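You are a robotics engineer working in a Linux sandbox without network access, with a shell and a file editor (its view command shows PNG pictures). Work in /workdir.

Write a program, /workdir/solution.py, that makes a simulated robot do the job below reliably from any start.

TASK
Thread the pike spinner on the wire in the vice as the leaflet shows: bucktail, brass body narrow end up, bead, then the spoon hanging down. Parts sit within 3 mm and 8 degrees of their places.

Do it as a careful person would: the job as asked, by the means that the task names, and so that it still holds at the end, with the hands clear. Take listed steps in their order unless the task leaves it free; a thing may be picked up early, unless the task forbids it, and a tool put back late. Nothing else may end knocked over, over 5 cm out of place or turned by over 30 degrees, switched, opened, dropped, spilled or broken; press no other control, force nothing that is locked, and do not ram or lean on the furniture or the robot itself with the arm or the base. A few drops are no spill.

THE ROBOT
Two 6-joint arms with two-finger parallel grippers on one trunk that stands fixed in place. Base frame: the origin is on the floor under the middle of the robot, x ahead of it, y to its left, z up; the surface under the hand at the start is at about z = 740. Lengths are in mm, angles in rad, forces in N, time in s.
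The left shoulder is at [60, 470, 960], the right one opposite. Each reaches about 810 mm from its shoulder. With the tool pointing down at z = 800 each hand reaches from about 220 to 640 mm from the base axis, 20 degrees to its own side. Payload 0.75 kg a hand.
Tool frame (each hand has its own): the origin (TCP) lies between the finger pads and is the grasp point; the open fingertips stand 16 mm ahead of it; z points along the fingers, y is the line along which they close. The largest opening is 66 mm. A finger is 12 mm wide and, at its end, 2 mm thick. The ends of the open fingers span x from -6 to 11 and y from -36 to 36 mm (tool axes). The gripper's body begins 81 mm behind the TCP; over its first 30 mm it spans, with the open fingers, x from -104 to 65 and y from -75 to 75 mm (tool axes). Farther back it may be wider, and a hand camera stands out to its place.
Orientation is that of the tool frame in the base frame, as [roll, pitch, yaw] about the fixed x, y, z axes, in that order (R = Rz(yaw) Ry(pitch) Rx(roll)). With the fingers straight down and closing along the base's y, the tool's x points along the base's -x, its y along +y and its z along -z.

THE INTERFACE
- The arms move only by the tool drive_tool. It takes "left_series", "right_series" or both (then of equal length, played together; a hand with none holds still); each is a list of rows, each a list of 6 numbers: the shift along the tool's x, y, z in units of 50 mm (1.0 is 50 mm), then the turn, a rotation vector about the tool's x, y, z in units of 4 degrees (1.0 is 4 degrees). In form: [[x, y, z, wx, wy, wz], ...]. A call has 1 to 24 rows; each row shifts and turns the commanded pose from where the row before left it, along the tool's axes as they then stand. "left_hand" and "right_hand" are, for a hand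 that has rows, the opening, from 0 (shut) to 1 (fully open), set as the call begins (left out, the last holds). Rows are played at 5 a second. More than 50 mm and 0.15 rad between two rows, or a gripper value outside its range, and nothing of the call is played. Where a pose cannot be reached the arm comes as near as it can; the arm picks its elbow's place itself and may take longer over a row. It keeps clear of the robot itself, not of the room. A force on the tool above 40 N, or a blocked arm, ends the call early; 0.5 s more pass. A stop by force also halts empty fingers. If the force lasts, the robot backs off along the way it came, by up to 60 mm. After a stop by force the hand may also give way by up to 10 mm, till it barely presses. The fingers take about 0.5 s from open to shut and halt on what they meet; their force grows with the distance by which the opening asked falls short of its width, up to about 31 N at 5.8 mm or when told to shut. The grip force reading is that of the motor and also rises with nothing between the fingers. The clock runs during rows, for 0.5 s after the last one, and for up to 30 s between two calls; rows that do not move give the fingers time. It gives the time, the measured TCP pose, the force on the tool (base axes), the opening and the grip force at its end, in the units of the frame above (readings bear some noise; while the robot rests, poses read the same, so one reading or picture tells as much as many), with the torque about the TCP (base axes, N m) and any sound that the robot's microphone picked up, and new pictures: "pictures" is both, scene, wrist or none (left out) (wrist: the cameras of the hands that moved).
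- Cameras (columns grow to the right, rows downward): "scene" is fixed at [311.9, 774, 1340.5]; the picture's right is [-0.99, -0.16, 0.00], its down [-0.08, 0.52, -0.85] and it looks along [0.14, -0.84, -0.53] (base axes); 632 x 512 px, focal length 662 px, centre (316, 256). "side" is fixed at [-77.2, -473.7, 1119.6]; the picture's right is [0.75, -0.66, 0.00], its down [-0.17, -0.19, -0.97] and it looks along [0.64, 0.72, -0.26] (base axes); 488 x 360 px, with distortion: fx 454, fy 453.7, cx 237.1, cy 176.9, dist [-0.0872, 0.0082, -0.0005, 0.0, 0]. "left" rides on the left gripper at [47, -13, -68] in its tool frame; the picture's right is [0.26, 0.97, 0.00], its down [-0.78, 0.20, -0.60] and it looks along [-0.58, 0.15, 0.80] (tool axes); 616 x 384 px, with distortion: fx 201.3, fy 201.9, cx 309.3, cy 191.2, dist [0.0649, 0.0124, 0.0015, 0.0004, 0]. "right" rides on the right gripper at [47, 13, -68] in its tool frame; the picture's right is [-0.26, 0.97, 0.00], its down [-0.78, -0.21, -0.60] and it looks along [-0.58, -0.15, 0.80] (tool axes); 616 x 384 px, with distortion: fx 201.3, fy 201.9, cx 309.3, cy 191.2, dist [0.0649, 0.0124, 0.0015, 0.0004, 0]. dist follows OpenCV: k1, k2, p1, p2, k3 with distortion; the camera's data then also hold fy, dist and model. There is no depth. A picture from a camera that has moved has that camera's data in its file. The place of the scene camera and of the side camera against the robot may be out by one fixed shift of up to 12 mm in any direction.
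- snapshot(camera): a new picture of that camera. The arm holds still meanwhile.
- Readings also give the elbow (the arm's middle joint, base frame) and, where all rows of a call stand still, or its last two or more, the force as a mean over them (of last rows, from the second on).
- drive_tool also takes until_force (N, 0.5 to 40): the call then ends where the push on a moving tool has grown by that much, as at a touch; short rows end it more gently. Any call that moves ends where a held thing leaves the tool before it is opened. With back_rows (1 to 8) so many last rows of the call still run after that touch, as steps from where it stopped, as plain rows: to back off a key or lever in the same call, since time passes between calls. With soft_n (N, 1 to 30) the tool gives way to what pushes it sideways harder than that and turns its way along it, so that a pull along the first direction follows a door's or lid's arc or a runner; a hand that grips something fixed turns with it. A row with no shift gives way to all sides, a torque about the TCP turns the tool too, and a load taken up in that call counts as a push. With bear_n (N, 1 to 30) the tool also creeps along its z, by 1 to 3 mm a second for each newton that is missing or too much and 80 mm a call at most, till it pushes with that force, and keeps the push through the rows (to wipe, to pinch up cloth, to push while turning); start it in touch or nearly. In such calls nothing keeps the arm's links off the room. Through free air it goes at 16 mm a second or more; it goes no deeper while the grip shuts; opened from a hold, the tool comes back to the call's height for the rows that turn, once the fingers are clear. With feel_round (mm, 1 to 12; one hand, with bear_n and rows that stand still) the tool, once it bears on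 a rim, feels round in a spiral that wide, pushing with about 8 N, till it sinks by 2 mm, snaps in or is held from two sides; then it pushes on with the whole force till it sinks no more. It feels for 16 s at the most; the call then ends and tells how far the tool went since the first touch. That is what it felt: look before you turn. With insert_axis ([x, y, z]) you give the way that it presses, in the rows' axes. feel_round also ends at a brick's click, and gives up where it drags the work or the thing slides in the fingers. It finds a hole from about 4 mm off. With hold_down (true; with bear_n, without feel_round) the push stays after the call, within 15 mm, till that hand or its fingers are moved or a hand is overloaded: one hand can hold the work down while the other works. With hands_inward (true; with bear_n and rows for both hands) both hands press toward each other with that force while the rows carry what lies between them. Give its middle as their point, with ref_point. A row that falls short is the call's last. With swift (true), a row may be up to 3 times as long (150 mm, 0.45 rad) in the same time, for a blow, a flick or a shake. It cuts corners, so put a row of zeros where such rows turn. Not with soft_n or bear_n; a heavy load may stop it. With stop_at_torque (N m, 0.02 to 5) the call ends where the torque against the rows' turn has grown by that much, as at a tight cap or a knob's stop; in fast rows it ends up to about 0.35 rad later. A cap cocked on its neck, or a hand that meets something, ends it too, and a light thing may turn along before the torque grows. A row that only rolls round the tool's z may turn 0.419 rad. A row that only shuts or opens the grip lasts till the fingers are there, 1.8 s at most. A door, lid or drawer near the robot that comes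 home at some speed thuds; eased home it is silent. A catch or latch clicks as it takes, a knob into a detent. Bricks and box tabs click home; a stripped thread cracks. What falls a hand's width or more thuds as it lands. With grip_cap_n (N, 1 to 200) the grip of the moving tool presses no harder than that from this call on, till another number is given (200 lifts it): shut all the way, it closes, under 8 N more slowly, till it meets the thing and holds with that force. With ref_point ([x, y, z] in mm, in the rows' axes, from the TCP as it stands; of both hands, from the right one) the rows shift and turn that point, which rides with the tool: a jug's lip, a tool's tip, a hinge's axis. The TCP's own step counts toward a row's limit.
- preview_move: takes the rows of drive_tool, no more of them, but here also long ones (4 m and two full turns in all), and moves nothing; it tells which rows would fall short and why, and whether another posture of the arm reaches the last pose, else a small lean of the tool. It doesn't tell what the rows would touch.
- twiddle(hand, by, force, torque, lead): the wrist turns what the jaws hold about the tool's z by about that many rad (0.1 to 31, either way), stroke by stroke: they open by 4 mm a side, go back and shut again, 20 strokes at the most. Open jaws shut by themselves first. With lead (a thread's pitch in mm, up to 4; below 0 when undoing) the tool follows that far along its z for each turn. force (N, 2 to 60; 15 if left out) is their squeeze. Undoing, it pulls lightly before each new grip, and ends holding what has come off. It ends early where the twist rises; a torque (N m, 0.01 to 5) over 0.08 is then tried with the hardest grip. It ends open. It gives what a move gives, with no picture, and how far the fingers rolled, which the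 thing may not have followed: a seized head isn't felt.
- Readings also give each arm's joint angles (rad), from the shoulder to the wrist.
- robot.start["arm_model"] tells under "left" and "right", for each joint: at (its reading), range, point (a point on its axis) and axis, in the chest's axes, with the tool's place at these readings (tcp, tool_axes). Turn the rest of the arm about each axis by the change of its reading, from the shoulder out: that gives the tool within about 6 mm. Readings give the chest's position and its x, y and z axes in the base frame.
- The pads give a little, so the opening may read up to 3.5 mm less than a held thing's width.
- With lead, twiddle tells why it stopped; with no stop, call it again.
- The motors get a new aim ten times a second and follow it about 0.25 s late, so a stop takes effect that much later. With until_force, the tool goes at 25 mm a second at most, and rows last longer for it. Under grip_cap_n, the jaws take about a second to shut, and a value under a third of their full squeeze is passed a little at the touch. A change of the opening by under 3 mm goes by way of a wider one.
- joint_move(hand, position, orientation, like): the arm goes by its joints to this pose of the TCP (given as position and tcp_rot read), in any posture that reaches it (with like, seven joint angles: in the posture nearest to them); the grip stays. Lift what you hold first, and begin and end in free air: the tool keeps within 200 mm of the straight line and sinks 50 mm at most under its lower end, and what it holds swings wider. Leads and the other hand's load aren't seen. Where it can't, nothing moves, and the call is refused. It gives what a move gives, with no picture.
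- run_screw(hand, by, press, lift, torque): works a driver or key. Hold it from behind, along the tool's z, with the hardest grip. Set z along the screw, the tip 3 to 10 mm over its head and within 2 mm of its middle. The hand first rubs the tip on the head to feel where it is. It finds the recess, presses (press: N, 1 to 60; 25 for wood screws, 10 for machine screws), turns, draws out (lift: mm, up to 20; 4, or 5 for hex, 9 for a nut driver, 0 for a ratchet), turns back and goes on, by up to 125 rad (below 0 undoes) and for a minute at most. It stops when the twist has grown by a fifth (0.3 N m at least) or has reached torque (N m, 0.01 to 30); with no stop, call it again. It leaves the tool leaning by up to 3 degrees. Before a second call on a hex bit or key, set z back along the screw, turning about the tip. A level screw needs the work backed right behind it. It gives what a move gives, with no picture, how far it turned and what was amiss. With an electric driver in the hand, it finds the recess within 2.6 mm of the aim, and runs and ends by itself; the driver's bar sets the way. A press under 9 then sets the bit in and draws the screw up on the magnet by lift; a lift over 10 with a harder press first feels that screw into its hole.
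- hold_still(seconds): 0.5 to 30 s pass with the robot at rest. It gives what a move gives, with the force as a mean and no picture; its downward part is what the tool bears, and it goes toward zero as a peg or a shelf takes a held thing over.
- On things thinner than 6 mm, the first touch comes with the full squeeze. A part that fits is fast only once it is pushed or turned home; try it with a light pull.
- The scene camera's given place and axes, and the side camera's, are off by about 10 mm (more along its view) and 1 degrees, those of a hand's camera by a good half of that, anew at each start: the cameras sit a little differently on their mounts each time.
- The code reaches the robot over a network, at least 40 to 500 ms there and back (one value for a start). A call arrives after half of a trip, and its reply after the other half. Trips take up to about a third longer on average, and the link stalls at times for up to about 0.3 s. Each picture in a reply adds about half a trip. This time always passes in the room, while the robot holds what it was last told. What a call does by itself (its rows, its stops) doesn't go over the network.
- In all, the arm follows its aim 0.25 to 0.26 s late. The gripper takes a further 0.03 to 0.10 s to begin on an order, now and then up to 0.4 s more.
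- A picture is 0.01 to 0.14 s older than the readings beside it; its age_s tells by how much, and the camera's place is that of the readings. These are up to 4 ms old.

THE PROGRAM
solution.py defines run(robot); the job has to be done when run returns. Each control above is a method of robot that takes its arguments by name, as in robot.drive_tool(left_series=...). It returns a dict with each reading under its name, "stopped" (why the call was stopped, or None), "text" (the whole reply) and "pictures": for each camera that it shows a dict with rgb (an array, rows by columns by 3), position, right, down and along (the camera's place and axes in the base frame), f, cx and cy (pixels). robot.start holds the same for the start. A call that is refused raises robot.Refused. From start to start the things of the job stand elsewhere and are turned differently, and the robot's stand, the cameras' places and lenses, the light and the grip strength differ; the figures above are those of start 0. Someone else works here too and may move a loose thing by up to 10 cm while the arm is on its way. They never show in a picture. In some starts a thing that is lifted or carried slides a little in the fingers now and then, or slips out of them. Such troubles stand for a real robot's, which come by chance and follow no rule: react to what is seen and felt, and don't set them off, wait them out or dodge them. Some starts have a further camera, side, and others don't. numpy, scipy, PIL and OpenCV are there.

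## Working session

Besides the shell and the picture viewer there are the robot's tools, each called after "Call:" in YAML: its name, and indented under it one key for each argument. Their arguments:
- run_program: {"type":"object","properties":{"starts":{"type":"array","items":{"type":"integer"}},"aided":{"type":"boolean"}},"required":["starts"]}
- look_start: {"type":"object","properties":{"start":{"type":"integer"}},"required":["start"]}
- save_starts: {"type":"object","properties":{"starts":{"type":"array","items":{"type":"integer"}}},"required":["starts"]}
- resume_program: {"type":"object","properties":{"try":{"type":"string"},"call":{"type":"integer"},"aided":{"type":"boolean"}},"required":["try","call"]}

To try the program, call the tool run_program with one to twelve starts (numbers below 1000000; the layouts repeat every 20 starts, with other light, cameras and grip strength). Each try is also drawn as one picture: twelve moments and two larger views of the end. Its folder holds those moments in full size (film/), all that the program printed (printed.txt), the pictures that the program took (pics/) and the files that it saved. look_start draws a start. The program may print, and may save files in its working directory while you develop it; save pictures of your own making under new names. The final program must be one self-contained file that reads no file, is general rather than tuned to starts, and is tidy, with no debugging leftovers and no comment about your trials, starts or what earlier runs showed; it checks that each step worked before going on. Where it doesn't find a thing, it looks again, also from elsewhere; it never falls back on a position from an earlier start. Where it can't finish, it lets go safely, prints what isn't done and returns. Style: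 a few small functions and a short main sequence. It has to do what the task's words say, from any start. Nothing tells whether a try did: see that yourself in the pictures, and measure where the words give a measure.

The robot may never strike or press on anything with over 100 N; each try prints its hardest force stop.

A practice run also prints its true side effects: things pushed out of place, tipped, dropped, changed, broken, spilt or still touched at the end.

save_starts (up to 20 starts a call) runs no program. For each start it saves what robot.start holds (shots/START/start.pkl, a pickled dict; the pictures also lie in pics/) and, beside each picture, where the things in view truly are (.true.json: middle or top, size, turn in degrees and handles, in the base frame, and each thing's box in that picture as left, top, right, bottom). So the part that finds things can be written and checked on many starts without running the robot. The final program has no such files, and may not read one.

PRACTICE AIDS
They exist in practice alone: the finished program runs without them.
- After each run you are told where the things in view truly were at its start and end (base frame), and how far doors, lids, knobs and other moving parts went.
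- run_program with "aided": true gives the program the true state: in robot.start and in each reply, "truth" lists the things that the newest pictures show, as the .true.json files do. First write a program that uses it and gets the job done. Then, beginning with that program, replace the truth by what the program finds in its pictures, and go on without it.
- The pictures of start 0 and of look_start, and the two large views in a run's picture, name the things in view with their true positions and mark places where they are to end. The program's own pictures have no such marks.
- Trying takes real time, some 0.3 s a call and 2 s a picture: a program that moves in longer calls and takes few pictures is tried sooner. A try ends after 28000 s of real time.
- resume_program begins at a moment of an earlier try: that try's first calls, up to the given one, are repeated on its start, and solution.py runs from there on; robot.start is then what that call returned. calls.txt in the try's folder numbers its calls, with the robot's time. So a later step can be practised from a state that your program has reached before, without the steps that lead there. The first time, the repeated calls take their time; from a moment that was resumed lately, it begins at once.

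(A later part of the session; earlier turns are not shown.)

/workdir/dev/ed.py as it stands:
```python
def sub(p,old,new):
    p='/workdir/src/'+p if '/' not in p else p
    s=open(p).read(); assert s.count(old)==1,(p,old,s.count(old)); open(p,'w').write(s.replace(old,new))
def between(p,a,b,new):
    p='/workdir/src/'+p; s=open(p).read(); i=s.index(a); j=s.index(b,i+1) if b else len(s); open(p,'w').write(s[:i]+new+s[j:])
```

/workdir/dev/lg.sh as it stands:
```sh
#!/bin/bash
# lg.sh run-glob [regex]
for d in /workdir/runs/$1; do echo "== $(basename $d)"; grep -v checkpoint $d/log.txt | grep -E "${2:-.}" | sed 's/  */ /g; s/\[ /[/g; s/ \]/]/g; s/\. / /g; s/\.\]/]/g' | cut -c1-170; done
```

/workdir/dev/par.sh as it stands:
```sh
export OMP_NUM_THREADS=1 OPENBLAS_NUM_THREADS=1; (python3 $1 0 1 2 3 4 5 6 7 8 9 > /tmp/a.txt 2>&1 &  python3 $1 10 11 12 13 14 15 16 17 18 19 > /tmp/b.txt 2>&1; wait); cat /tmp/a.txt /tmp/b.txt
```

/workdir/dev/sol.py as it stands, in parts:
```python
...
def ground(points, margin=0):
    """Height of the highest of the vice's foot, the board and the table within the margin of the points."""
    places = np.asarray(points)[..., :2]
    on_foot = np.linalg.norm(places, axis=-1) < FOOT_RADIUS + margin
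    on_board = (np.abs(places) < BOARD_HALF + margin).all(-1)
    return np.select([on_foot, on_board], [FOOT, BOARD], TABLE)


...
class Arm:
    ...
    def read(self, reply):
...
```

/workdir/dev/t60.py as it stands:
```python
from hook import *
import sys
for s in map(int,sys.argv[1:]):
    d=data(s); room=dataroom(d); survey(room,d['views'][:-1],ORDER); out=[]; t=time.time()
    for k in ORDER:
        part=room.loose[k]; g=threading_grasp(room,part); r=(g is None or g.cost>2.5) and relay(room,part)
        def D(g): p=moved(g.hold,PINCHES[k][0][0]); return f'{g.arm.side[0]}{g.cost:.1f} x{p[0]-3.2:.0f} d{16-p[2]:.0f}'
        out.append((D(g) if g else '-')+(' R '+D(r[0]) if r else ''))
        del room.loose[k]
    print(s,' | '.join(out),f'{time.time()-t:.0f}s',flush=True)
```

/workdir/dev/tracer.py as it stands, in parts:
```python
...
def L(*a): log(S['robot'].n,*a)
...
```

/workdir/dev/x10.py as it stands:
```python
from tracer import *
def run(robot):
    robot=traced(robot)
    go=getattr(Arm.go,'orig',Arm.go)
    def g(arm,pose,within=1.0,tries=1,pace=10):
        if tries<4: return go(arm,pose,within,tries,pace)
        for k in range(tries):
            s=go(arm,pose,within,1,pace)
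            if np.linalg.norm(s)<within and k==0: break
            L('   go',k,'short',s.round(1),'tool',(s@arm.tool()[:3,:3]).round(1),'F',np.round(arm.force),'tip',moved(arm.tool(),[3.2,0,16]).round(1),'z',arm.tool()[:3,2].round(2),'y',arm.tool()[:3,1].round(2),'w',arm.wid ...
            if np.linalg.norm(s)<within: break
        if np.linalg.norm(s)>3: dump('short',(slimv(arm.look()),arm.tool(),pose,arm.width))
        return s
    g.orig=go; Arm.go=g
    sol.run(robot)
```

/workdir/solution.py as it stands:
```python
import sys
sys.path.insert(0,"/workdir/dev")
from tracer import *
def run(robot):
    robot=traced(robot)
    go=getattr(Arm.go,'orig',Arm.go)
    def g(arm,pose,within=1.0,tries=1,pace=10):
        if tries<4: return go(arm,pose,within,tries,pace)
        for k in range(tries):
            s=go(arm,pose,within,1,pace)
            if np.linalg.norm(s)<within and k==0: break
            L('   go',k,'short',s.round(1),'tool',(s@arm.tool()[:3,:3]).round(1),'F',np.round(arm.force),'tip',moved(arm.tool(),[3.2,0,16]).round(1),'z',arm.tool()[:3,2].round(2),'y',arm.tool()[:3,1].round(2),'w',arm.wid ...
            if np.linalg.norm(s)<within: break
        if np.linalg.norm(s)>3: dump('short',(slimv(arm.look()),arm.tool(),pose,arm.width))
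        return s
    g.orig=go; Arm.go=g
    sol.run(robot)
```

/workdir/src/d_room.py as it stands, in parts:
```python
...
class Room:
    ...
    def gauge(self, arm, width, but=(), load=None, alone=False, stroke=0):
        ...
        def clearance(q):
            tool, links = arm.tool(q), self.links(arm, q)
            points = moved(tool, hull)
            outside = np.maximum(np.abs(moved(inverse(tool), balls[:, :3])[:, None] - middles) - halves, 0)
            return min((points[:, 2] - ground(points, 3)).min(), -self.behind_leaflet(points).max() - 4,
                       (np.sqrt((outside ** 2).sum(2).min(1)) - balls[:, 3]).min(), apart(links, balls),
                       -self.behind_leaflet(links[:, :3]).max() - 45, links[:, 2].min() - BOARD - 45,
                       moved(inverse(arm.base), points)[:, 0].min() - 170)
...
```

```bash
cd /workdir/dev && python3 - <<'E'
from ed import *
sub('d_room.py','ground(points, 3)','ground(points, 1.5)')
E
cd .. && ./build.sh dev/x10.py && cd dev && bash par.sh t60.py > /tmp/after.txt; diff <(sed 's/ [0-9]*s$//' /tmp/before.txt) <(sed 's/ [0-9]*s$//' /tmp/after.txt) | grep '^[<>]'; awk 'length>120{print FNR}' sol.py; python3 - <<'E'
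s=open('/workdir/dev/x10.py').read()
s=s.replace("            L('   go'","            if k==3 and np.linalg.norm(s)>2: L('   go'")
open('/workdir/dev/x10.py','w').write(s)
E
cd ..; ./build.sh dev/x10.py
```

```text
< 3 r0.5 x0 d8 | r0.4 x1 d6 | l0.8 x1 d5 | r0.7 x0 d6
> 3 r0.5 x0 d8 | r0.4 x1 d6 | l0.8 x1 d5 | r0.3 x0 d6
< 6 l0.8 x0 d8 | l0.7 x0 d8 | l1.3 x1 d5 | - R l0.5 x0 d6
> 6 l0.8 x0 d8 | l0.7 x0 d8 | l1.3 x1 d5 | l4.0 x-3 d3 R l0.5 x0 d6
< 9 r0.6 x-0 d8 | r0.5 x1 d6 | r1.7 x2 d2 | l0.0 x-0 d6
> 9 r0.6 x-0 d8 | r0.5 x1 d6 | r2.0 x2 d2 | l0.0 x-0 d6
< 13 r0.5 x-0 d8 | l0.5 x1 d6 | l1.1 x1 d4 | r1.4 x-0 d5
> 13 r0.5 x-0 d8 | l0.8 x1 d4 | l1.3 x2 d3 | r1.4 x-0 d5
< 16 l0.2 x0 d8 | l0.2 x1 d6 | r1.2 x1 d4 | r1.6 x-0 d4
< 17 l0.7 x-0 d8 | l0.5 x0 d8 | l1.3 x1 d4 | r0.9 x-0 d6
> 16 l0.2 x0 d8 | l0.2 x1 d6 | r1.3 x1 d4 | r1.6 x-0 d4
> 17 l0.7 x-0 d8 | l0.5 x0 d8 | l1.4 x1 d4 | r0.9 x-0 d6
```

Call:
run_program:
  starts: [116,113,136,133,129,137,156,149,132,138,126,130]
  aided: true

```text
start 116: the program ran to its end; ended at 645 s after 326 calls; force stops 0; side effects: none; picture: runs/048_start116/film.png
truly, at the start (base frame, mm): yellow bucktail middle [505.0, 261.0, 750.0], turned -174.0 degrees; brass spinner body middle [575.0, 116.0, 764.0], turned -12.0 degrees; red bead middle [589.0, -218.0, 747.0], turned -11.0 degrees; spinner spoon middle [457.0, -145.0, 751.0], turned -172.0 degrees; spinner vice middle [570.0, 0.0, 846.0], turned -90.0 degrees; spinner board middle [570.0, 0.0, 779.0], turned -90.0 degrees
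truly, at the end (base frame, mm): yellow bucktail middle [571.0, 0.0, 832.0], turned -51.0 degrees; brass spinner body middle [570.0, 0.0, 866.0], turned -48.0 degrees; red bead middle [570.0, -1.0, 887.0], turned -33.0 degrees; spinner spoon middle [571.0, -5.0, 880.0], turned -89.0 degrees
323 The spinner is threaded.

start 113: the program ran to its end; ended at 605 s after 292 calls; force stops 0; side effects: none; picture: runs/048_start113/film.png
truly, at the start (base frame, mm): yellow bucktail middle [514.0, -72.0, 770.0], turned 14.0 degrees; brass spinner body middle [541.0, 218.0, 754.0], turned -138.0 degrees; red bead middle [452.0, 23.0, 747.0], turned -11.0 degrees; spinner spoon middle [488.0, -251.0, 744.0], turned 59.0 degrees; spinner vice middle [570.0, 0.0, 846.0], turned -90.0 degrees; spinner board middle [570.0, 0.0, 779.0], turned -90.0 degrees
truly, at the end (base frame, mm): yellow bucktail middle [568.0, 0.0, 832.0], turned 58.0 degrees; brass spinner body middle [568.0, 0.0, 866.0], turned -86.0 degrees; red bead middle [568.0, 0.0, 887.0], turned -81.0 degrees; spinner spoon middle [569.0, -4.0, 880.0], turned -89.0 degrees
290 The spinner is threaded.

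start 136: the program ran to its end; ended at 688 s after 321 calls; force stops 0; side effects: none; picture: runs/048_start136/film.png
truly, at the start (base frame, mm): yellow bucktail middle [505.0, 261.0, 750.0], turned -174.0 degrees; brass spinner body middle [575.0, 116.0, 764.0], turned -12.0 degrees; red bead middle [589.0, -218.0, 747.0], turned -11.0 degrees; spinner spoon middle [457.0, -145.0, 751.0], turned -172.0 degrees; spinner vice middle [570.0, 0.0, 846.0], turned -90.0 degrees; spinner board middle [570.0, 0.0, 779.0], turned -90.0 degrees
truly, at the end (base frame, mm): yellow bucktail middle [571.0, -2.0, 832.0], turned -10.0 degrees; brass spinner body middle [570.0, 0.0, 866.0], turned 14.0 degrees; red bead middle [570.0, -1.0, 887.0], turned -58.0 degrees; spinner spoon middle [571.0, -5.0, 880.0], turned -89.0 degrees
319 The spinner is threaded.

start 133: the program ran to its end; ended at 684 s after 327 calls; force stops 0; side effects: none; picture: runs/048_start133/film.png
truly, at the start (base frame, mm): yellow bucktail middle [514.0, -72.0, 770.0], turned 14.0 degrees; brass spinner body middle [541.0, 218.0, 754.0], turned -138.0 degrees; red bead middle [452.0, 23.0, 747.0], turned -11.0 degrees; spinner spoon middle [488.0, -251.0, 744.0], turned 64.0 degrees; spinner vice middle [570.0, 0.0, 846.0], turned -90.0 degrees; spinner board middle [570.0, 0.0, 779.0], turned -90.0 degrees
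truly, at the end (base frame, mm): yellow bucktail middle [568.0, -1.0, 832.0], turned 56.0 degrees; brass spinner body middle [568.0, 0.0, 866.0], turned -88.0 degrees; red bead middle [569.0, 0.0, 887.0], turned -80.0 degrees; spinner spoon middle [570.0, -4.0, 880.0], turned -89.0 degrees
325 The spinner is threaded.

start 129: the program ran to its end; ended at 578 s after 297 calls; force stops 0; side effects: none; picture: runs/048_start129/film.png
truly, at the start (base frame, mm): yellow bucktail middle [414.0, -24.0, 770.0], turned -162.0 degrees; brass spinner body middle [498.0, -107.0, 764.0], turned -135.0 degrees; red bead middle [401.0, -69.0, 747.0], turned 80.0 degrees; spinner spoon middle [471.0, 191.0, 758.0], turned -125.0 degrees; spinner vice middle [520.0, 50.0, 846.0], turned -90.0 degrees; spinner board middle [520.0, 50.0, 779.0], turned -90.0 degrees
truly, at the end (base frame, mm): yellow bucktail middle [520.0, 49.0, 832.0], turned -109.0 degrees; brass spinner body middle [519.0, 50.0, 866.0], turned 153.0 degrees; red bead middle [519.0, 50.0, 887.0], turned 123.0 degrees; spinner spoon middle [519.0, 46.0, 880.0], turned -90.0 degrees
295 The spinner is threaded.

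start 137: the program ran to its end; ended at 989 s after 508 calls; force stops 0; side effects: none; picture: runs/048_start137/film.png
truly, at the start (base frame, mm): yellow bucktail middle [566.0, 226.0, 770.0], turned -46.0 degrees; brass spinner body middle [560.0, 158.0, 764.0], turned 7.0 degrees; red bead middle [500.0, -21.0, 747.0], turned 70.0 degrees; spinner spoon middle [490.0, -152.0, 748.0], turned -98.0 degrees; spinner vice middle [620.0, 50.0, 846.0], turned -90.0 degrees; spinner board middle [620.0, 50.0, 779.0], turned -90.0 degrees
truly, at the end (base frame, mm): yellow bucktail middle [621.0, 50.0, 832.0], turned -39.0 degrees; brass spinner body middle [621.0, 50.0, 866.0], turned -19.0 degrees; red bead middle [621.0, 50.0, 887.0], turned 9.0 degrees; spinner spoon middle [621.0, 46.0, 880.0], turned -89.0 degrees
74 Trying again: the left hand cannot get there.
172 Trying again: the left hand stopped: stopped in row 12 (left hand): the held thing left the tool; the commande
506 The spinner is threaded.

start 156: the program ran to its end; ended at 938 s after 478 calls; force stops 0; side effects: none; picture: runs/048_start156/film.png
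truly, at the start (base frame, mm): yellow bucktail middle [505.0, 261.0, 750.0], turned -174.0 degrees; brass spinner body middle [575.0, 116.0, 764.0], turned -12.0 degrees; red bead middle [589.0, -218.0, 747.0], turned -11.0 degrees; spinner spoon middle [457.0, -145.0, 751.0], turned -172.0 degrees; spinner vice middle [570.0, 0.0, 846.0], turned -90.0 degrees; spinner board middle [570.0, 0.0, 779.0], turned -90.0 degrees
truly, at the end (base frame, mm): yellow bucktail middle [571.0, 0.0, 832.0], turned -3.0 degrees; brass spinner body middle [571.0, 1.0, 866.0], turned 28.0 degrees; red bead middle [571.0, 1.0, 887.0], turned -29.0 degrees; spinner spoon middle [570.0, -4.0, 880.0], turned -90.0 degrees
259 Trying again: the right hand stopped: stopped in row 1 (right hand): the held thing left the tool; the command
475 The spinner is threaded.

start 149: the program ran to its end; ended at 563 s after 296 calls; force stops 0; side effects: none; picture: runs/048_start149/film.png
truly, at the start (base frame, mm): yellow bucktail middle [414.0, -24.0, 770.0], turned -162.0 degrees; brass spinner body middle [498.0, -107.0, 764.0], turned -136.0 degrees; red bead middle [401.0, -69.0, 747.0], turned 80.0 degrees; spinner spoon middle [471.0, 191.0, 758.0], turned -125.0 degrees; spinner vice middle [520.0, 50.0, 846.0], turned -90.0 degrees; spinner board middle [520.0, 50.0, 779.0], turned -90.0 degrees; pike spinner leaflet middle [792.0, 22.0, 873.0], turned -85.0 degrees
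truly, at the end (base frame, mm): yellow bucktail middle [519.0, 49.0, 832.0], turned -107.0 degrees; brass spinner body middle [520.0, 50.0, 866.0], turned 155.0 degrees; red bead middle [519.0, 50.0, 887.0], turned 123.0 degrees; spinner spoon middle [519.0, 46.0, 880.0], turned -88.0 degrees
294 The spinner is threaded.

start 132: the program ran to its end; ended at 696 s after 366 calls; force stops 0; side effects: none; picture: runs/048_start132/film.png
truly, at the start (base frame, mm): yellow bucktail middle [377.0, -17.0, 760.0], turned -71.0 degrees; brass spinner body middle [486.0, 105.0, 764.0], turned 155.0 degrees; red bead middle [425.0, -91.0, 757.0], turned -97.0 degrees; spinner spoon middle [455.0, 57.0, 758.0], turned 131.0 degrees; spinner vice middle [520.0, -50.0, 846.0], turned -90.0 degrees; spinner board middle [520.0, -50.0, 779.0], turned -90.0 degrees
truly, at the end (base frame, mm): yellow bucktail middle [520.0, -49.0, 832.0], turned -5.0 degrees; brass spinner body middle [520.0, -49.0, 866.0], turned -155.0 degrees; red bead middle [520.0, -49.0, 887.0], turned -4.0 degrees; spinner spoon middle [520.0, -56.0, 880.0], turned -89.0 degrees
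363 The spinner is threaded.

start 138: the program ran to its end; ended at 1200 s after 612 calls; force stops 0; side effects: none; picture: runs/048_start138/film.png
truly, at the start (base frame, mm): yellow bucktail middle [658.0, -175.0, 749.0], turned -74.0 degrees; brass spinner body middle [513.0, -254.0, 764.0], turned 141.0 degrees; red bead middle [497.0, 185.0, 748.0], turned 172.0 degrees; spinner spoon middle [544.0, -205.0, 758.0], turned -170.0 degrees; spinner vice middle [520.0, -50.0, 846.0], turned -90.0 degrees; spinner board middle [520.0, -50.0, 779.0], turned -90.0 degrees
truly, at the end (base frame, mm): yellow bucktail middle [520.0, -49.0, 832.0], turned 162.0 degrees; brass spinner body middle [520.0, -49.0, 866.0], turned 111.0 degrees; red bead middle [521.0, -50.0, 887.0], turned 122.0 degrees; spinner spoon middle [520.0, -54.0, 880.0], turned -86.0 degrees
248 Trying again: the bead does not sit in the fingers as it should.
610 The spinner is threaded.

start 126: the program ran to its end; ended at 724 s after 357 calls; force stops 0; side effects: none; picture: runs/048_start126/film.png
truly, at the start (base frame, mm): yellow bucktail middle [422.0, 239.0, 770.0], turned -7.0 degrees; brass spinner body middle [420.0, 331.0, 764.0], turned 60.0 degrees; red bead middle [383.0, -41.0, 747.0], turned 105.0 degrees; spinner spoon middle [590.0, 212.0, 758.0], turned 137.0 degrees; spinner vice middle [520.0, 150.0, 846.0], turned -90.0 degrees; spinner board middle [520.0, 150.0, 779.0], turned -90.0 degrees
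truly, at the end (base frame, mm): yellow bucktail middle [519.0, 151.0, 832.0], turned -157.0 degrees; brass spinner body middle [519.0, 151.0, 866.0], turned 22.0 degrees; red bead middle [519.0, 150.0, 887.0], turned 169.0 degrees; spinner spoon middle [519.0, 146.0, 880.0], turned -89.0 degrees; spinner vice middle [520.0, 150.0, 846.0], turned -90.0 degrees
251 Trying again: the left hand cannot get there.
355 The spinner is threaded.

start 130: the program ran to its end; ended at 788 s after 399 calls; force stops 0; side effects: none; picture: runs/048_start130/film.png
truly, at the start (base frame, mm): yellow bucktail middle [423.0, -34.0, 770.0], turned 1.0 degrees; brass spinner body middle [668.0, 159.0, 747.0], turned -99.0 degrees; red bead middle [547.0, 281.0, 747.0], turned 64.0 degrees; spinner spoon middle [437.0, 9.0, 758.0], turned 152.0 degrees; spinner vice middle [520.0, 50.0, 846.0], turned -90.0 degrees; spinner board middle [520.0, 50.0, 779.0], turned -90.0 degrees; pike spinner leaflet middle [799.0, 59.0, 873.0], turned -87.0 degrees
truly, at the end (base frame, mm): yellow bucktail middle [520.0, 50.0, 832.0], turned 36.0 degrees; brass spinner body middle [520.0, 50.0, 866.0], turned -59.0 degrees; red bead middle [520.0, 51.0, 887.0], turned 115.0 degrees; spinner spoon middle [520.0, 46.0, 880.0], turned -90.0 degrees
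397 The spinner is threaded.
```

```bash
cd /workdir; dev/lg.sh '048_start132' | tail -9; dev/lg.sh '048_start137' | sed -n 2,12p;  dev/lg.sh '048_start126' | grep -B5 -A6 'cannot'; dev/lg.sh '048_start138' | grep -B8 -A14 'does not sit'; dev/lg.sh '048_*' ' go |==' | grep -B1 ' go '; dev/lg.sh '04[3478]_*' 'seat spoon|==' | grep -B1 '==' | grep seat | sed 's/.*true \(\[.*\]\) y\(-\?[0-9]*\) t\([0-9]*\) vice.*/\2 t\3/' | tr '\n' ';'
```

```text
312 align 0.35 [0.6 0.8 1]
323 swivel left [-41 -90] w 8.4 at [1.3 -0.4 900.9] [-132 0 42] yaw -90
335 seat spoon 2 0.87 [0.4 0.6 901] [-90 3 -7] yaw -97 true [0 -6 880] y-98 t3 vice true [0 1 846] y-91 t0
335 sleeve right [-0.82 0 -0.57] 180
339 align 0.45 [1 -0.2 0]
343 align 0.47 [1 -0.2 0]
350 swivel right [-97 -90] w 8.4 at [0.6 -0.7 901.9] [153 0 116] yaw -90
363 seat spoon 2 0.89 [0.2 0.2 901.1] [-85 3 -5] yaw -90 true [0 -6 880] y-89 t3 vice true [0 1 846] y-91 t0
363 PRINT The spinner is threaded.
40 survey bucktail [-54 176 770] body [-60 108 764] bead [-120 -71 748] spoon [-139 -182 749]
49 match bucktail 3 0.9 [-53.5 176.5 770.5] [69 0 -69] true [-54 176 770] y-46 t0
49 pick bucktail left 0.0 hold [-1.3 0 2.64] [-0.64 0 -0.77] heading -37
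65 picked w 19.7 hold [-1.84 -0.83 2.6]
69 alone [-0.1 0.2 3.7] 0.84
74 sight tip [0.6 0 942.5] mouth [0.2 -1.1 15.1] hold [0.4 0.2 3.7] 0.85 true [-1 0 977] y-1 t3
74 PRINT Trying again: the left hand cannot get there.
84 set down [-72 -75 770] [109 0 -69]
96 match bucktail 3 0.89 [-71.8 -75.6 770.7] [54 0 -54] true [-72 -75 770] y-9 t0
96 pick bucktail left 0.4 hold [-1.3 0 2.64] [-0.64 0 -0.77] heading -37
108 picked w 20.7 hold [-1.06 0.57 2.83]
217 sight tip [0.4 1.3 942.2] mouth [1.1 -0.8 -16.7] hold [2.1 0.4 12.6] 0.54 true [-1 0 932] y170 t3
223 lowered [0.5 0.1 890.3] [1.3, 0.0, 1.8]
235 seat bead 2 0.92 [-0.3 -0 887.1] [76 1 -83] yaw -7 true [-1 0 887] y170 t0 vice true [0 0 846] y-90 t0
246 match spoon 3 0.67 [91.8 60.4 760.4] [-11 107 13] true [70 62 758] y137 t107
246 pick spoon left 1.3 hold [4.66 0 9.44] [-0.93 0 0.37] heading -35
251 PRINT Trying again: the left hand cannot get there.
263 match spoon 3 0.69 [91.6 60.1 760.6] [-10 103 17] true [70 62 758] y137 t107
263 relay ('left', 9.2, '[-61.2 129.7 760.6] [50 107 15]')
263 pick spoon left 1.0 hold [1.7 -0 9.25] [0.87 0 0.5] heading None
276 picked w 8.7 hold [1.31 -0.1 9.06]
283 set down [-61.2 129.7 760.6] [50 107 15]
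293 match spoon 3 0.91 [-59.8 129.9 759.4] [52 107 13] true [-75 112 758] y-166 t107
178 SIGHT tip [0.1 -0.4 941.5] mouth [-0.5 -0.4 -16.1] hold [1.8 -0.1 4.4] 0.85 true [-1 -1 938] y114 t3
184 lowered [-0 0 867.4] [0.0, 1.0, 1.6]
196 seat body 2 0.91 [0.5 -0 866] [156 1 -157] yaw -1 true [0 0 866] y115 t0 vice true [0 0 846] y-90 t0
205 match bead 3 0.81 [-22.5 234.4 748.1] [114 0 -114] true [-23 235 748] y172 t112
225 bore [-22.5 234.4 748.1] [133 117 0]
225 pick bead left 0.1 hold [2.94 0 10] [-0.98 0 0.17] heading -49
238 picked w 13.8 hold [2.83 -0.63 10.28]
243 alone [1.2 0.3 7.8] 0.76
248 PRINT Trying again: the bead does not sit in the fingers as it should.
262 seat bead 2 0.2 [-0.7 0.4 887] [-127 0 131] yaw 3 true [-132 370 748] y-122 t83 vice true [0 0 846] y-90 t0
297 survey spoon [39 -140 759]
331 survey spoon [39 -140 759] bead [-132 371 748]
340 match bead 3 0.92 [-131.8 369.7 748.2] [130 0 -130] true [-132 370 748] y-122 t83
370 bore [-131.8 369.7 748.2] [171 105 0]
370 pick bead left 0.3 hold [3.03 0 10] [-1 0 0.07] heading -49
383 picked w 14.2 hold [3.95 0.17 9.88]
388 alone [3.5 0.2 10.3] 0.76
393 sight tip [-0.3 0.2 942.5] mouth [-1 0.6 16.8] hold [2.9 -0.5 9.7] 0.76 true [0 0 965] y119 t171
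396 sight tip [-0.3 0.5 942.5] mouth [0.2 0.2 9.2] hold [2.8 -0.5 9.9] 0.67 true [1 0 957] y119 t171
402 sight tip [1.7 -1.5 942.7] mouth [-0 -0.3 -11.6] hold [2 -0.2 11.8] 0.81 true [1 -1 936] y119 t172
407 lowered [-0.2 -0.1 890.1] [-5.8, 5.3, 3.9]
419 seat bead 2 0.94 [-0.1 0.2 887.2] [-69 0 69] yaw 0 true [0 0 887] y120 t180 vice true [0 -1 846] y-90 t0
428 match spoon 3 0.91 [40.1 -140.4 759] [48 107 13] true [24 -155 758] y-170 t107
== 048_start116
129 go 3 short [-0.9 1.1 -1.5] tool [1.7 1.1 0.6] F [3 -4 2] tip [13.2 115.6 755] z [0.65 -0.02 -0.76] y [0.02 1 -0] w 30.9
--
== 048_start129
60 go 3 short [1.4 1 1.5] tool [-2 1 -0.3] F [1 2 1] tip [-102 -76 754.5] z [0.64 -0.02 -0.77] y [0.02 1 -0] w 38.1
== 048_start130
120 go 3 short [-0.6 0.9 -1.7] tool [-1.5 -0.9 0.9] F [-6 3 2] tip [149.7 108 745.7] z [0.63 0.01 -0.78] y [0.01 -1 0] w 31.2
-92 t7;-86 t7;-91 t7;-89 t8;-90 t8;-88 t8;-89 t6;-90 t7;-87 t8;-89 t8;-86 t8;-93 t7;-92 t7;-90 t7;-93 t7;-90 t8;-94 t8;-89 t8;-87 t8;-91 t6;-88 t8;-89 t7;-93 t5;-91 t8;-92 t7;-92 t8;-89 t8;-89 t7;-89 t7;-90 t8;-90 t8;-89 t3;-89 t7;-89 t7;-89 t7;-86 t8;-88 t8;
```

```bash
cd /workdir && ls && cat build.sh && wc -l src/*.py && ls runs | tail -5
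```

```text
build.sh
dev
pics
runs
shots
solution.py
src
start0
v
#!/bin/bash
# usage: build.sh [exp.py]  -> dev/sol.py (library); solution.py = wrapper running the experiment, or the plain program
cd /workdir; cat src/[a-z]_*.py > dev/sol.py
if [ -z "$1" ]; then cp dev/sol.py solution.py; else
printf 'import sys\nsys.path.insert(0,"/workdir/dev")\n' > solution.py; cat "$1" >> solution.py; fi
  116 src/a_base.py
  110 src/b_view.py
  134 src/c_arm.py
  164 src/d_room.py
  140 src/e_cal.py
  166 src/f_part.py
   79 src/g_find.py
  213 src/h_plan.py
  207 src/i_pick.py
   92 src/j_wire.py
  119 src/k_thread.py
  111 src/l_turn.py
   94 src/m_main.py
 1745 total
048_start136
048_start137
048_start138
048_start149
048_start156
```

```bash
cd /workdir && ./build.sh && cat src/a_base.py src/b_view.py src/c_arm.py
```

```text
"""Thread the pike spinner on the wire in the vice: bucktail, brass body, bead, spoon.

Both arms are first calibrated against the board. Each part is then found, picked up and led over the
wire's tip under the eyes of both hand cameras, and looked at on its seat before the next one follows.

Places are in mm in the board's frame: the origin lies under the vice, x points away from the robot
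and z is the base frame's. Poses are 4 x 4 matrices; a part's z runs along its bore, towards its top.
"""
from contextlib import suppress
from copy import copy
from functools import cached_property
from itertools import islice, product, takewhile

import cv2
import numpy as np
from scipy.ndimage import gaussian_filter1d
from scipy.optimize import least_squares
from scipy.spatial import ConvexHull
from scipy.spatial.transform import Rotation

TABLE, BOARD, FOOT, WIRE_TOP = 740.0, 750.0, 762.0, 942.0
BOARD_HALF, FOOT_RADIUS = np.array([110.0, 210.0]), 45.0
LEAFLET_HALF, LEAFLET_LENGTH, LEAFLET_LEAN = 210.0, 303.0, np.radians(30)
POST, PINS = (-45, -150), [(20, 155), (-45, 95), (20, -100)]
UP = np.array([0.0, 0.0, 1.0])
OPEN, FINGERTIP, PAD_MIDDLE = 66.0, 16.0, 3.2
TIPS = np.array([PAD_MIDDLE, 0, FINGERTIP])


class Trouble(Exception):
    """A step did not work."""


class Shifted(Trouble):
    """A step did not work, and the board may no longer be where it was measured."""


class Lost(Trouble):
    """A step cannot work, however often it is tried."""


# ---------------------------------------------------------------- geometry

def rot_y(angle):
    c, s = np.cos(angle), np.sin(angle)
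    return np.array([[c, 0, s], [0, 1, 0], [-s, 0, c]])


def rot_z(angle):
    c, s = np.cos(angle), np.sin(angle)
    return np.array([[c, -s, 0], [s, c, 0], [0, 0, 1]])


def rot_about(degrees):
    """Rotation matrix of a rotation vector given in degrees."""
    return cv2.Rodrigues(np.radians(np.asarray(degrees, float)))[0]


def frame(place=(0, 0, 0), axes=np.eye(3)):
    pose = np.eye(4)
    pose[:3, :3], pose[:3, 3] = axes, place
    return pose


def inverse(pose):
    return frame(-pose[:3, 3] @ pose[:3, :3], pose[:3, :3].T)


def moved(pose, points):
    return np.asarray(points, float) @ pose[:3, :3].T + pose[:3, 3]


def nudged(pose, shift, turn=(0, 0, 0)):
    """The pose shifted and turned (degrees) about its own origin, along its parent's axes."""
    return frame(pose[:3, 3] + shift, rot_about(turn) @ pose[:3, :3])


def pointing(heading, tilt, roll=0):
    """Tool axes for fingers that lean by tilt from straight down towards heading (all degrees)."""
    return rot_z(np.radians(heading)) @ rot_y(np.radians(180 - tilt)) @ rot_z(np.radians(roll))


def unit(vectors):
    return vectors / (np.linalg.norm(vectors, axis=-1, keepdims=True) + 1e-9)


def bearing(vector):
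    return np.degrees(np.arctan2(vector[1], vector[0]))


def wrapped(degrees):
    return (degrees + 180) % 360 - 180


def along_sides(corners, step):
    """Points spread along a chain of corners, and the chain's direction at each."""
    points, ways = [], []
    for a, b in zip(np.array(corners[:-1], float), np.array(corners[1:], float)):
        count = max(2, int(np.linalg.norm(b - a) / step))
        points.append(a + (b - a) * np.linspace(0.06, 0.94, count)[:, None])
        ways.append(np.tile(unit(b - a), (count, 1)))
    return np.vstack(points), np.vstack(ways)


def plan_grid(xs, ys, z):
    return np.stack(np.broadcast_arrays(xs[:, None], ys, z), -1).astype(float)


def ground(points, margin=0):
    """Height of the highest of the vice's foot, the board and the table within the margin of the points."""
    places = np.asarray(points)[..., :2]
    on_foot = np.linalg.norm(places, axis=-1) < FOOT_RADIUS + margin
    on_board = (np.abs(places) < BOARD_HALF + margin).all(-1)
    return np.select([on_foot, on_board], [FOOT, BOARD], TABLE)


# ---------------------------------------------------------------- pictures

class View:
    """A picture with its lens and its camera's pose."""

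    def __init__(self, picture, arm=None):
        self.rgb = cv2.GaussianBlur(picture["rgb"].astype(np.float32), (0, 0), 0.6)
        self.focal = np.array([picture["f"], picture.get("fy", picture["f"])])
        self.centre = np.array([picture["cx"], picture["cy"]])
        self.dist = np.array(picture.get("dist", np.zeros(5)), float)
        self.pose = frame(picture["position"], np.transpose([picture[k] for k in ("right", "down", "along")]))
        self.fingers = []
        if arm:
            self.joints, self.pose = arm.joints, arm.tool() @ arm.mount
            self.fingers = finger_frames(inverse(arm.mount), arm.width)

    def project(self, points):
        """Pixels of points given in the camera's own frame."""
        x, y = np.moveaxis(points[..., :2] / np.maximum(points[..., 2:], 0.1), -1, 0)
        r2 = x * x + y * y
        k1, k2, p1, p2 = self.dist[:4]
        gain = 1 + k1 * r2 + k2 * r2 * r2 + 2 * p1 * y + 2 * p2 * x
        return np.stack([x * gain + p2 * r2, y * gain + p1 * r2], -1) * self.focal + self.centre

    def pixels(self, points):
        return self.project(moved(inverse(self.pose), points))

    @cached_property
    def light(self):
        return self.rgb.max(2)

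    @cached_property
    def warmth(self):
        """High on wood, low on the grey board and on paper, undefined on and next to black things."""
        red, blue = self.rgb[..., 0], self.rgb[..., 2]
        return np.where(cv2.erode(self.light, np.ones((3, 3))) > 35, 100 * (red - blue) / (red + blue + 10), np.nan)

    @cached_property
    def tone(self):
        """Colours on a scale that makes edges in light and in shade alike."""
        return 30 * np.log(self.rgb + 25)


def sample(image, pixels):
    """The image's values at the pixels; undefined outside it."""
    grid = np.clip(pixels, -9, 9999).reshape(-1, pixels.shape[-2], 2).astype(np.float32)
    values = cv2.remap(image, grid, None, cv2.INTER_LINEAR, borderValue=(np.nan,) * 4)
    return values.reshape(pixels.shape[:-1] + image.shape[2:])


def steps_across(image, pixels, normals, reach):
    """Offsets along the normals and how steeply the image rises (or its colour changes) at each."""
    offsets = np.arange(-reach - 3, reach + 3.1, 0.5)
    profile = sample(image, pixels[:, None] + offsets[:, None] * normals[:, None])
    slope = 2 * gaussian_filter1d(profile, 1.4, axis=1, order=1, truncate=3)
    slope = np.linalg.norm(slope, axis=2) if slope.ndim == 3 else slope
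    return offsets[5:-5], np.nan_to_num(slope[:, 5:-5])


def nearest_edges(image, pixels, normals, reach):
    """The clearest edge within reach along each normal, nearer ones preferred, and its strength."""
    offsets, slope = steps_across(image, pixels, normals, reach)
    inner = slope[:, 1:-1]
    peaks = inner * ((inner >= slope[:, :-2]) & (inner > slope[:, 2:]))
    best = (peaks * (1 - 0.6 * (offsets[1:-1] / (reach + 1)) ** 2)).argmax(1)
    rows = np.arange(len(pixels))
    before, top, after = (slope[rows, best + k] for k in range(3))
    offset = offsets[best + 1] + 0.25 * np.clip((before - after) / (before - 2 * top + after - 1e-6), -2, 2)
    return pixels + offset[:, None] * normals, peaks[rows, best]


def drawn_lines(points, ways):
    """An outline of fixed lines; the image rises towards the right of their direction in the picture."""
    def outline(view, pose):
        way = unit(view.project(moved(pose, points + ways)) - view.project(moved(pose, points)))
        return points, np.c_[-way[:, 1], way[:, 0]]
    return outline


def fit_edges(views, image, outline, placed, spread, reaches, least):
    """Fit a shape to the edges in the views.

    placed(x, view) is the shape's pose in the camera's frame for the unknowns x, which are expected within
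    spread of zero. outline(view, pose) gives points on the shape's outline and their normals in the picture.
    Returns x and, for each view, the share of the outline that lies on an edge.
    """
    x = np.zeros(len(spread))
    for reach in reaches:
        sights = []
        for view in views:
            pose = placed(x, view)
            points, normals = outline(view, pose)
            if len(points):
                found, strength = nearest_edges(getattr(view, image), view.project(moved(pose, points)), normals, reach)
                clear = strength > least
                sights.append((view, points[clear], found[clear], normals[clear], len(points)))

        def misses(guess):
            return [((view.project(moved(placed(guess, view), points)) - found) * normals).sum(1)
                    for view, points, found, normals, _ in sights]

        def costs(guess):
            scale = max(0.5, reach / 5)
            off = np.concatenate(misses(guess) + [[]]) / scale
            return np.r_[np.sign(off) * np.sqrt(np.log1p(off * off)), guess / spread]

        x = least_squares(costs, x, x_scale=spread, max_nfev=10, ftol=1e-3).x
    return x, np.array([(np.abs(off) < 1).sum() / sight[-1] for off, sight in zip(misses(x), sights)] or [0])


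# ---------------------------------------------------------------- the arms

UPPER_ARM, FOREARM, HAND, ELBOW_BEND = 305.9, 300.0, 199.8, 0.1974
LOWEST = np.array([-2.9, -1.7, 0.2, -1.7, -1.75, -2.98])
HIGHEST = np.array([2.9, 1.17, 2.95, 1.7, 2.1, 2.98])
NEGLIGIBLE = np.array([0.5, 0.5, 1, 6, 6, 6]) * 1e-3
STILL = [0.0] * 6


class Arm:
    """One arm: its kinematics, the errors of its readings and a drive that makes up for its soft joints."""

    def __init__(self, robot, side, board):
        self.robot, self.side = robot, side
        self.sign = 1 if side == "right" else -1
        self.shoulder = np.array(robot.start["chest position"]) + [60, -470 * self.sign, 0]
        axes = [[-0.256 * self.sign, 0.9666, 0],
                [-0.777, -0.2055 * self.sign, -0.5955],
                [-0.576, -0.1525 * self.sign, 0.803]]
        self.mount = frame([47.5, 12.8 * self.sign, -68.2], Rotation.from_matrix(np.transpose(axes)).as_matrix())
        self.base, self.offsets, self.flange = inverse(board), np.zeros(6), frame()
        self.held = None
        self.read(robot.start)
        self.aim = self.command(self.joints)

    def chain(self, q):
        """Elbow, wrist and tool pose in the base frame for the joint angles q."""
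        waist = rot_z(self.sign * q[0])
        forearm = waist @ rot_y(q[1] + q[2])
        hand = forearm @ rot_z(self.sign * q[3]) @ rot_y(q[4]) @ rot_z(self.sign * q[5])
        elbow = self.shoulder + UPPER_ARM * waist @ rot_y(q[1] + ELBOW_BEND)[:, 2]
        wrist = elbow + FOREARM * forearm[:, 2]
        return elbow, wrist, frame(wrist + HAND * hand[:, 2], hand)

    def unchain(self, pose):
        """Both sets of joint angles for a tool pose in the base frame; none where it is too far."""
        wrist = pose[:3, 3] - HAND * pose[:3, 2] - self.shoulder
        span = np.linalg.norm(wrist)
        if not 100 < span < UPPER_ARM + FOREARM - 0.5:
            return []
        lean, heading = np.arccos(wrist[2] / span), np.arctan2(wrist[1], wrist[0])
        upper = lean - np.arccos((span ** 2 + UPPER_ARM ** 2 - FOREARM ** 2) / (2 * span * UPPER_ARM)) - ELBOW_BEND
        fore = lean + np.arccos((span ** 2 - UPPER_ARM ** 2 + FOREARM ** 2) / (2 * span * FOREARM))
        m = (rot_z(heading) @ rot_y(fore)).T @ pose[:3, :3]
        return [np.array([self.sign * heading, upper, fore - upper, self.sign * np.arctan2(k * m[1, 2], k * m[0, 2]),
                          k * np.arccos(np.clip(m[2, 2], -1, 1)), self.sign * np.arctan2(k * m[2, 1], -k * m[2, 0])])
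                for k in (1, -1)]

    def tool(self, q=None):
        """Where the tool truly is when the joints read q (or as they read now)."""
        return self.base @ self.chain((self.joints if q is None else q) + self.offsets)[2] @ self.flange

    def solve(self, pose, near=None, bend=0.25):
        """Joint readings that put the tool truly at the pose with the wrist bent, or None."""
        options = [q - self.offsets for q in self.unchain(inverse(self.base) @ pose @ inverse(self.flange))]
        if options:
            q = min(options, key=lambda q: abs(q[3]) if near is None else np.abs(q - near).sum())
            slack = 0 if near is None else np.array([0, 0.03, 0.1, 0.3, 0.04, 0.04])
            if (q > LOWEST - slack).all() and (q < HIGHEST + slack).all() and abs(q[4]) > bend:
                return q
        return None

    def command(self, q, way=0):
        """The command that brings the joints to q against the arm's weight and, turning that way, their friction."""
        elbow, wrist, tool = self.chain(q)
        outward = rot_z(self.sign * q[0])[:, 0]
        upper, fore, hand = np.array([elbow - self.shoulder, wrist - elbow, HAND * tool[:3, 2]]) @ outward
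        reach = (upper + fore + hand - 450) / 100
        sag = [0, 1.9 + 0.0445 * upper + 0.035 * fore + 0.019 * hand, 0.036 * fore + 0.014 * hand, 0, 0.012 * hand, 0]
        return q + (way * np.array([5, 12.4 + 1.5 * reach, 7.4 + 0.7 * reach, 2.5, 2, 3]) - sag) / 1000

    def read(self, reply):
        self.width, self.force = reply[self.side + "_grip_width"], reply[self.side + "_ft_force"]
        self.joints = np.delete(reply[self.side + "_joint angles"], 2)
        axes = Rotation.from_euler("xyz", reply[self.side + "_tcp_rot"]).as_matrix()
        finer = min(self.unchain(frame(reply[self.side + "_position"], axes)) or [self.joints],
                    key=lambda q: np.abs(q - self.joints).sum())
        if np.abs(finer - self.joints).max() < 0.02:
            self.joints = finer
        if reply.get("stopped"):
            self.aim = self.joints
        return reply

    def play(self, rows, **options):
        return self.read(self.robot.drive_tool(**{self.side + "_series": rows}, **options))

    def rows_to(self, aim, pace):
        """Rows that carry the command straight to the joint angles aim, by at most pace mm each."""
        def steps(count):
            poses = [self.chain(q)[2] for q in np.linspace(self.aim, aim, count + 1)]
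            moves = [inverse(a) @ b for a, b in zip(poses, poses[1:])]
            return np.array([np.r_[move[:3, 3], Rotation.from_matrix(move[:3, :3]).as_rotvec()] for move in moves])

        sizes = np.linalg.norm(steps(12).reshape(-1, 2, 3), axis=2) / [pace, 0.135]
        rows = steps(int(max(12 * sizes.max(), np.abs(aim - self.aim).max() / 0.15)) + 1)
        self.aim = aim
        return (rows / np.repeat([50, np.radians(4)], 3)).tolist()

    def run_rows(self, rows):
        for first in range(0, len(rows), 24):
            reason = self.play(rows[first:first + 24]).get("stopped")
            if reason:
                raise Trouble(f"the {self.side} hand stopped: {reason}")

    def swing(self, stops, pace):
        """A free move through the given joint angles; the joint move at its end makes the command known exactly."""
        self.run_rows([row for q in stops for row in self.rows_to(self.command(q), pace) + [STILL]])
        pose = self.chain(self.aim)[2]
        turn = Rotation.from_matrix(pose[:3, :3]).as_euler("xyz")
        with suppress(self.robot.Refused):
            self.read(self.robot.joint_move(hand=self.side, position=pose[:3, 3].tolist(), orientation=turn.tolist(),
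                                            like=np.insert(self.aim, 2, 0).tolist()))

    def go(self, pose, within=1.0, tries=1, pace=10):
        """Straight moves to a pose nearby, each first taking up the joints' slack; returns how far it is still."""
        goal = self.solve(pose, self.joints, bend=0.08)
        if goal is None:
            raise Trouble(f"the {self.side} hand cannot get there")
        for _ in range(tries):
            way = np.sign(goal - self.joints) * (np.abs(goal - self.joints) > NEGLIGIBLE)
            rows = self.rows_to(self.command(self.joints, way), 30) + self.rows_to(self.command(goal, way), pace)
            self.run_rows(rows + [STILL])
            short = pose[:3, 3] - self.tool()[:3, 3]
            if np.linalg.norm(short) < within:
                break
        return short

    def grip(self, width, **options):
        self.play([STILL] * 5, **{self.side + "_hand": min(width / OPEN, 1)}, **options)

    def look(self):
        return View(self.play([STILL], pictures="wrist")["pictures"][self.side], self)
```

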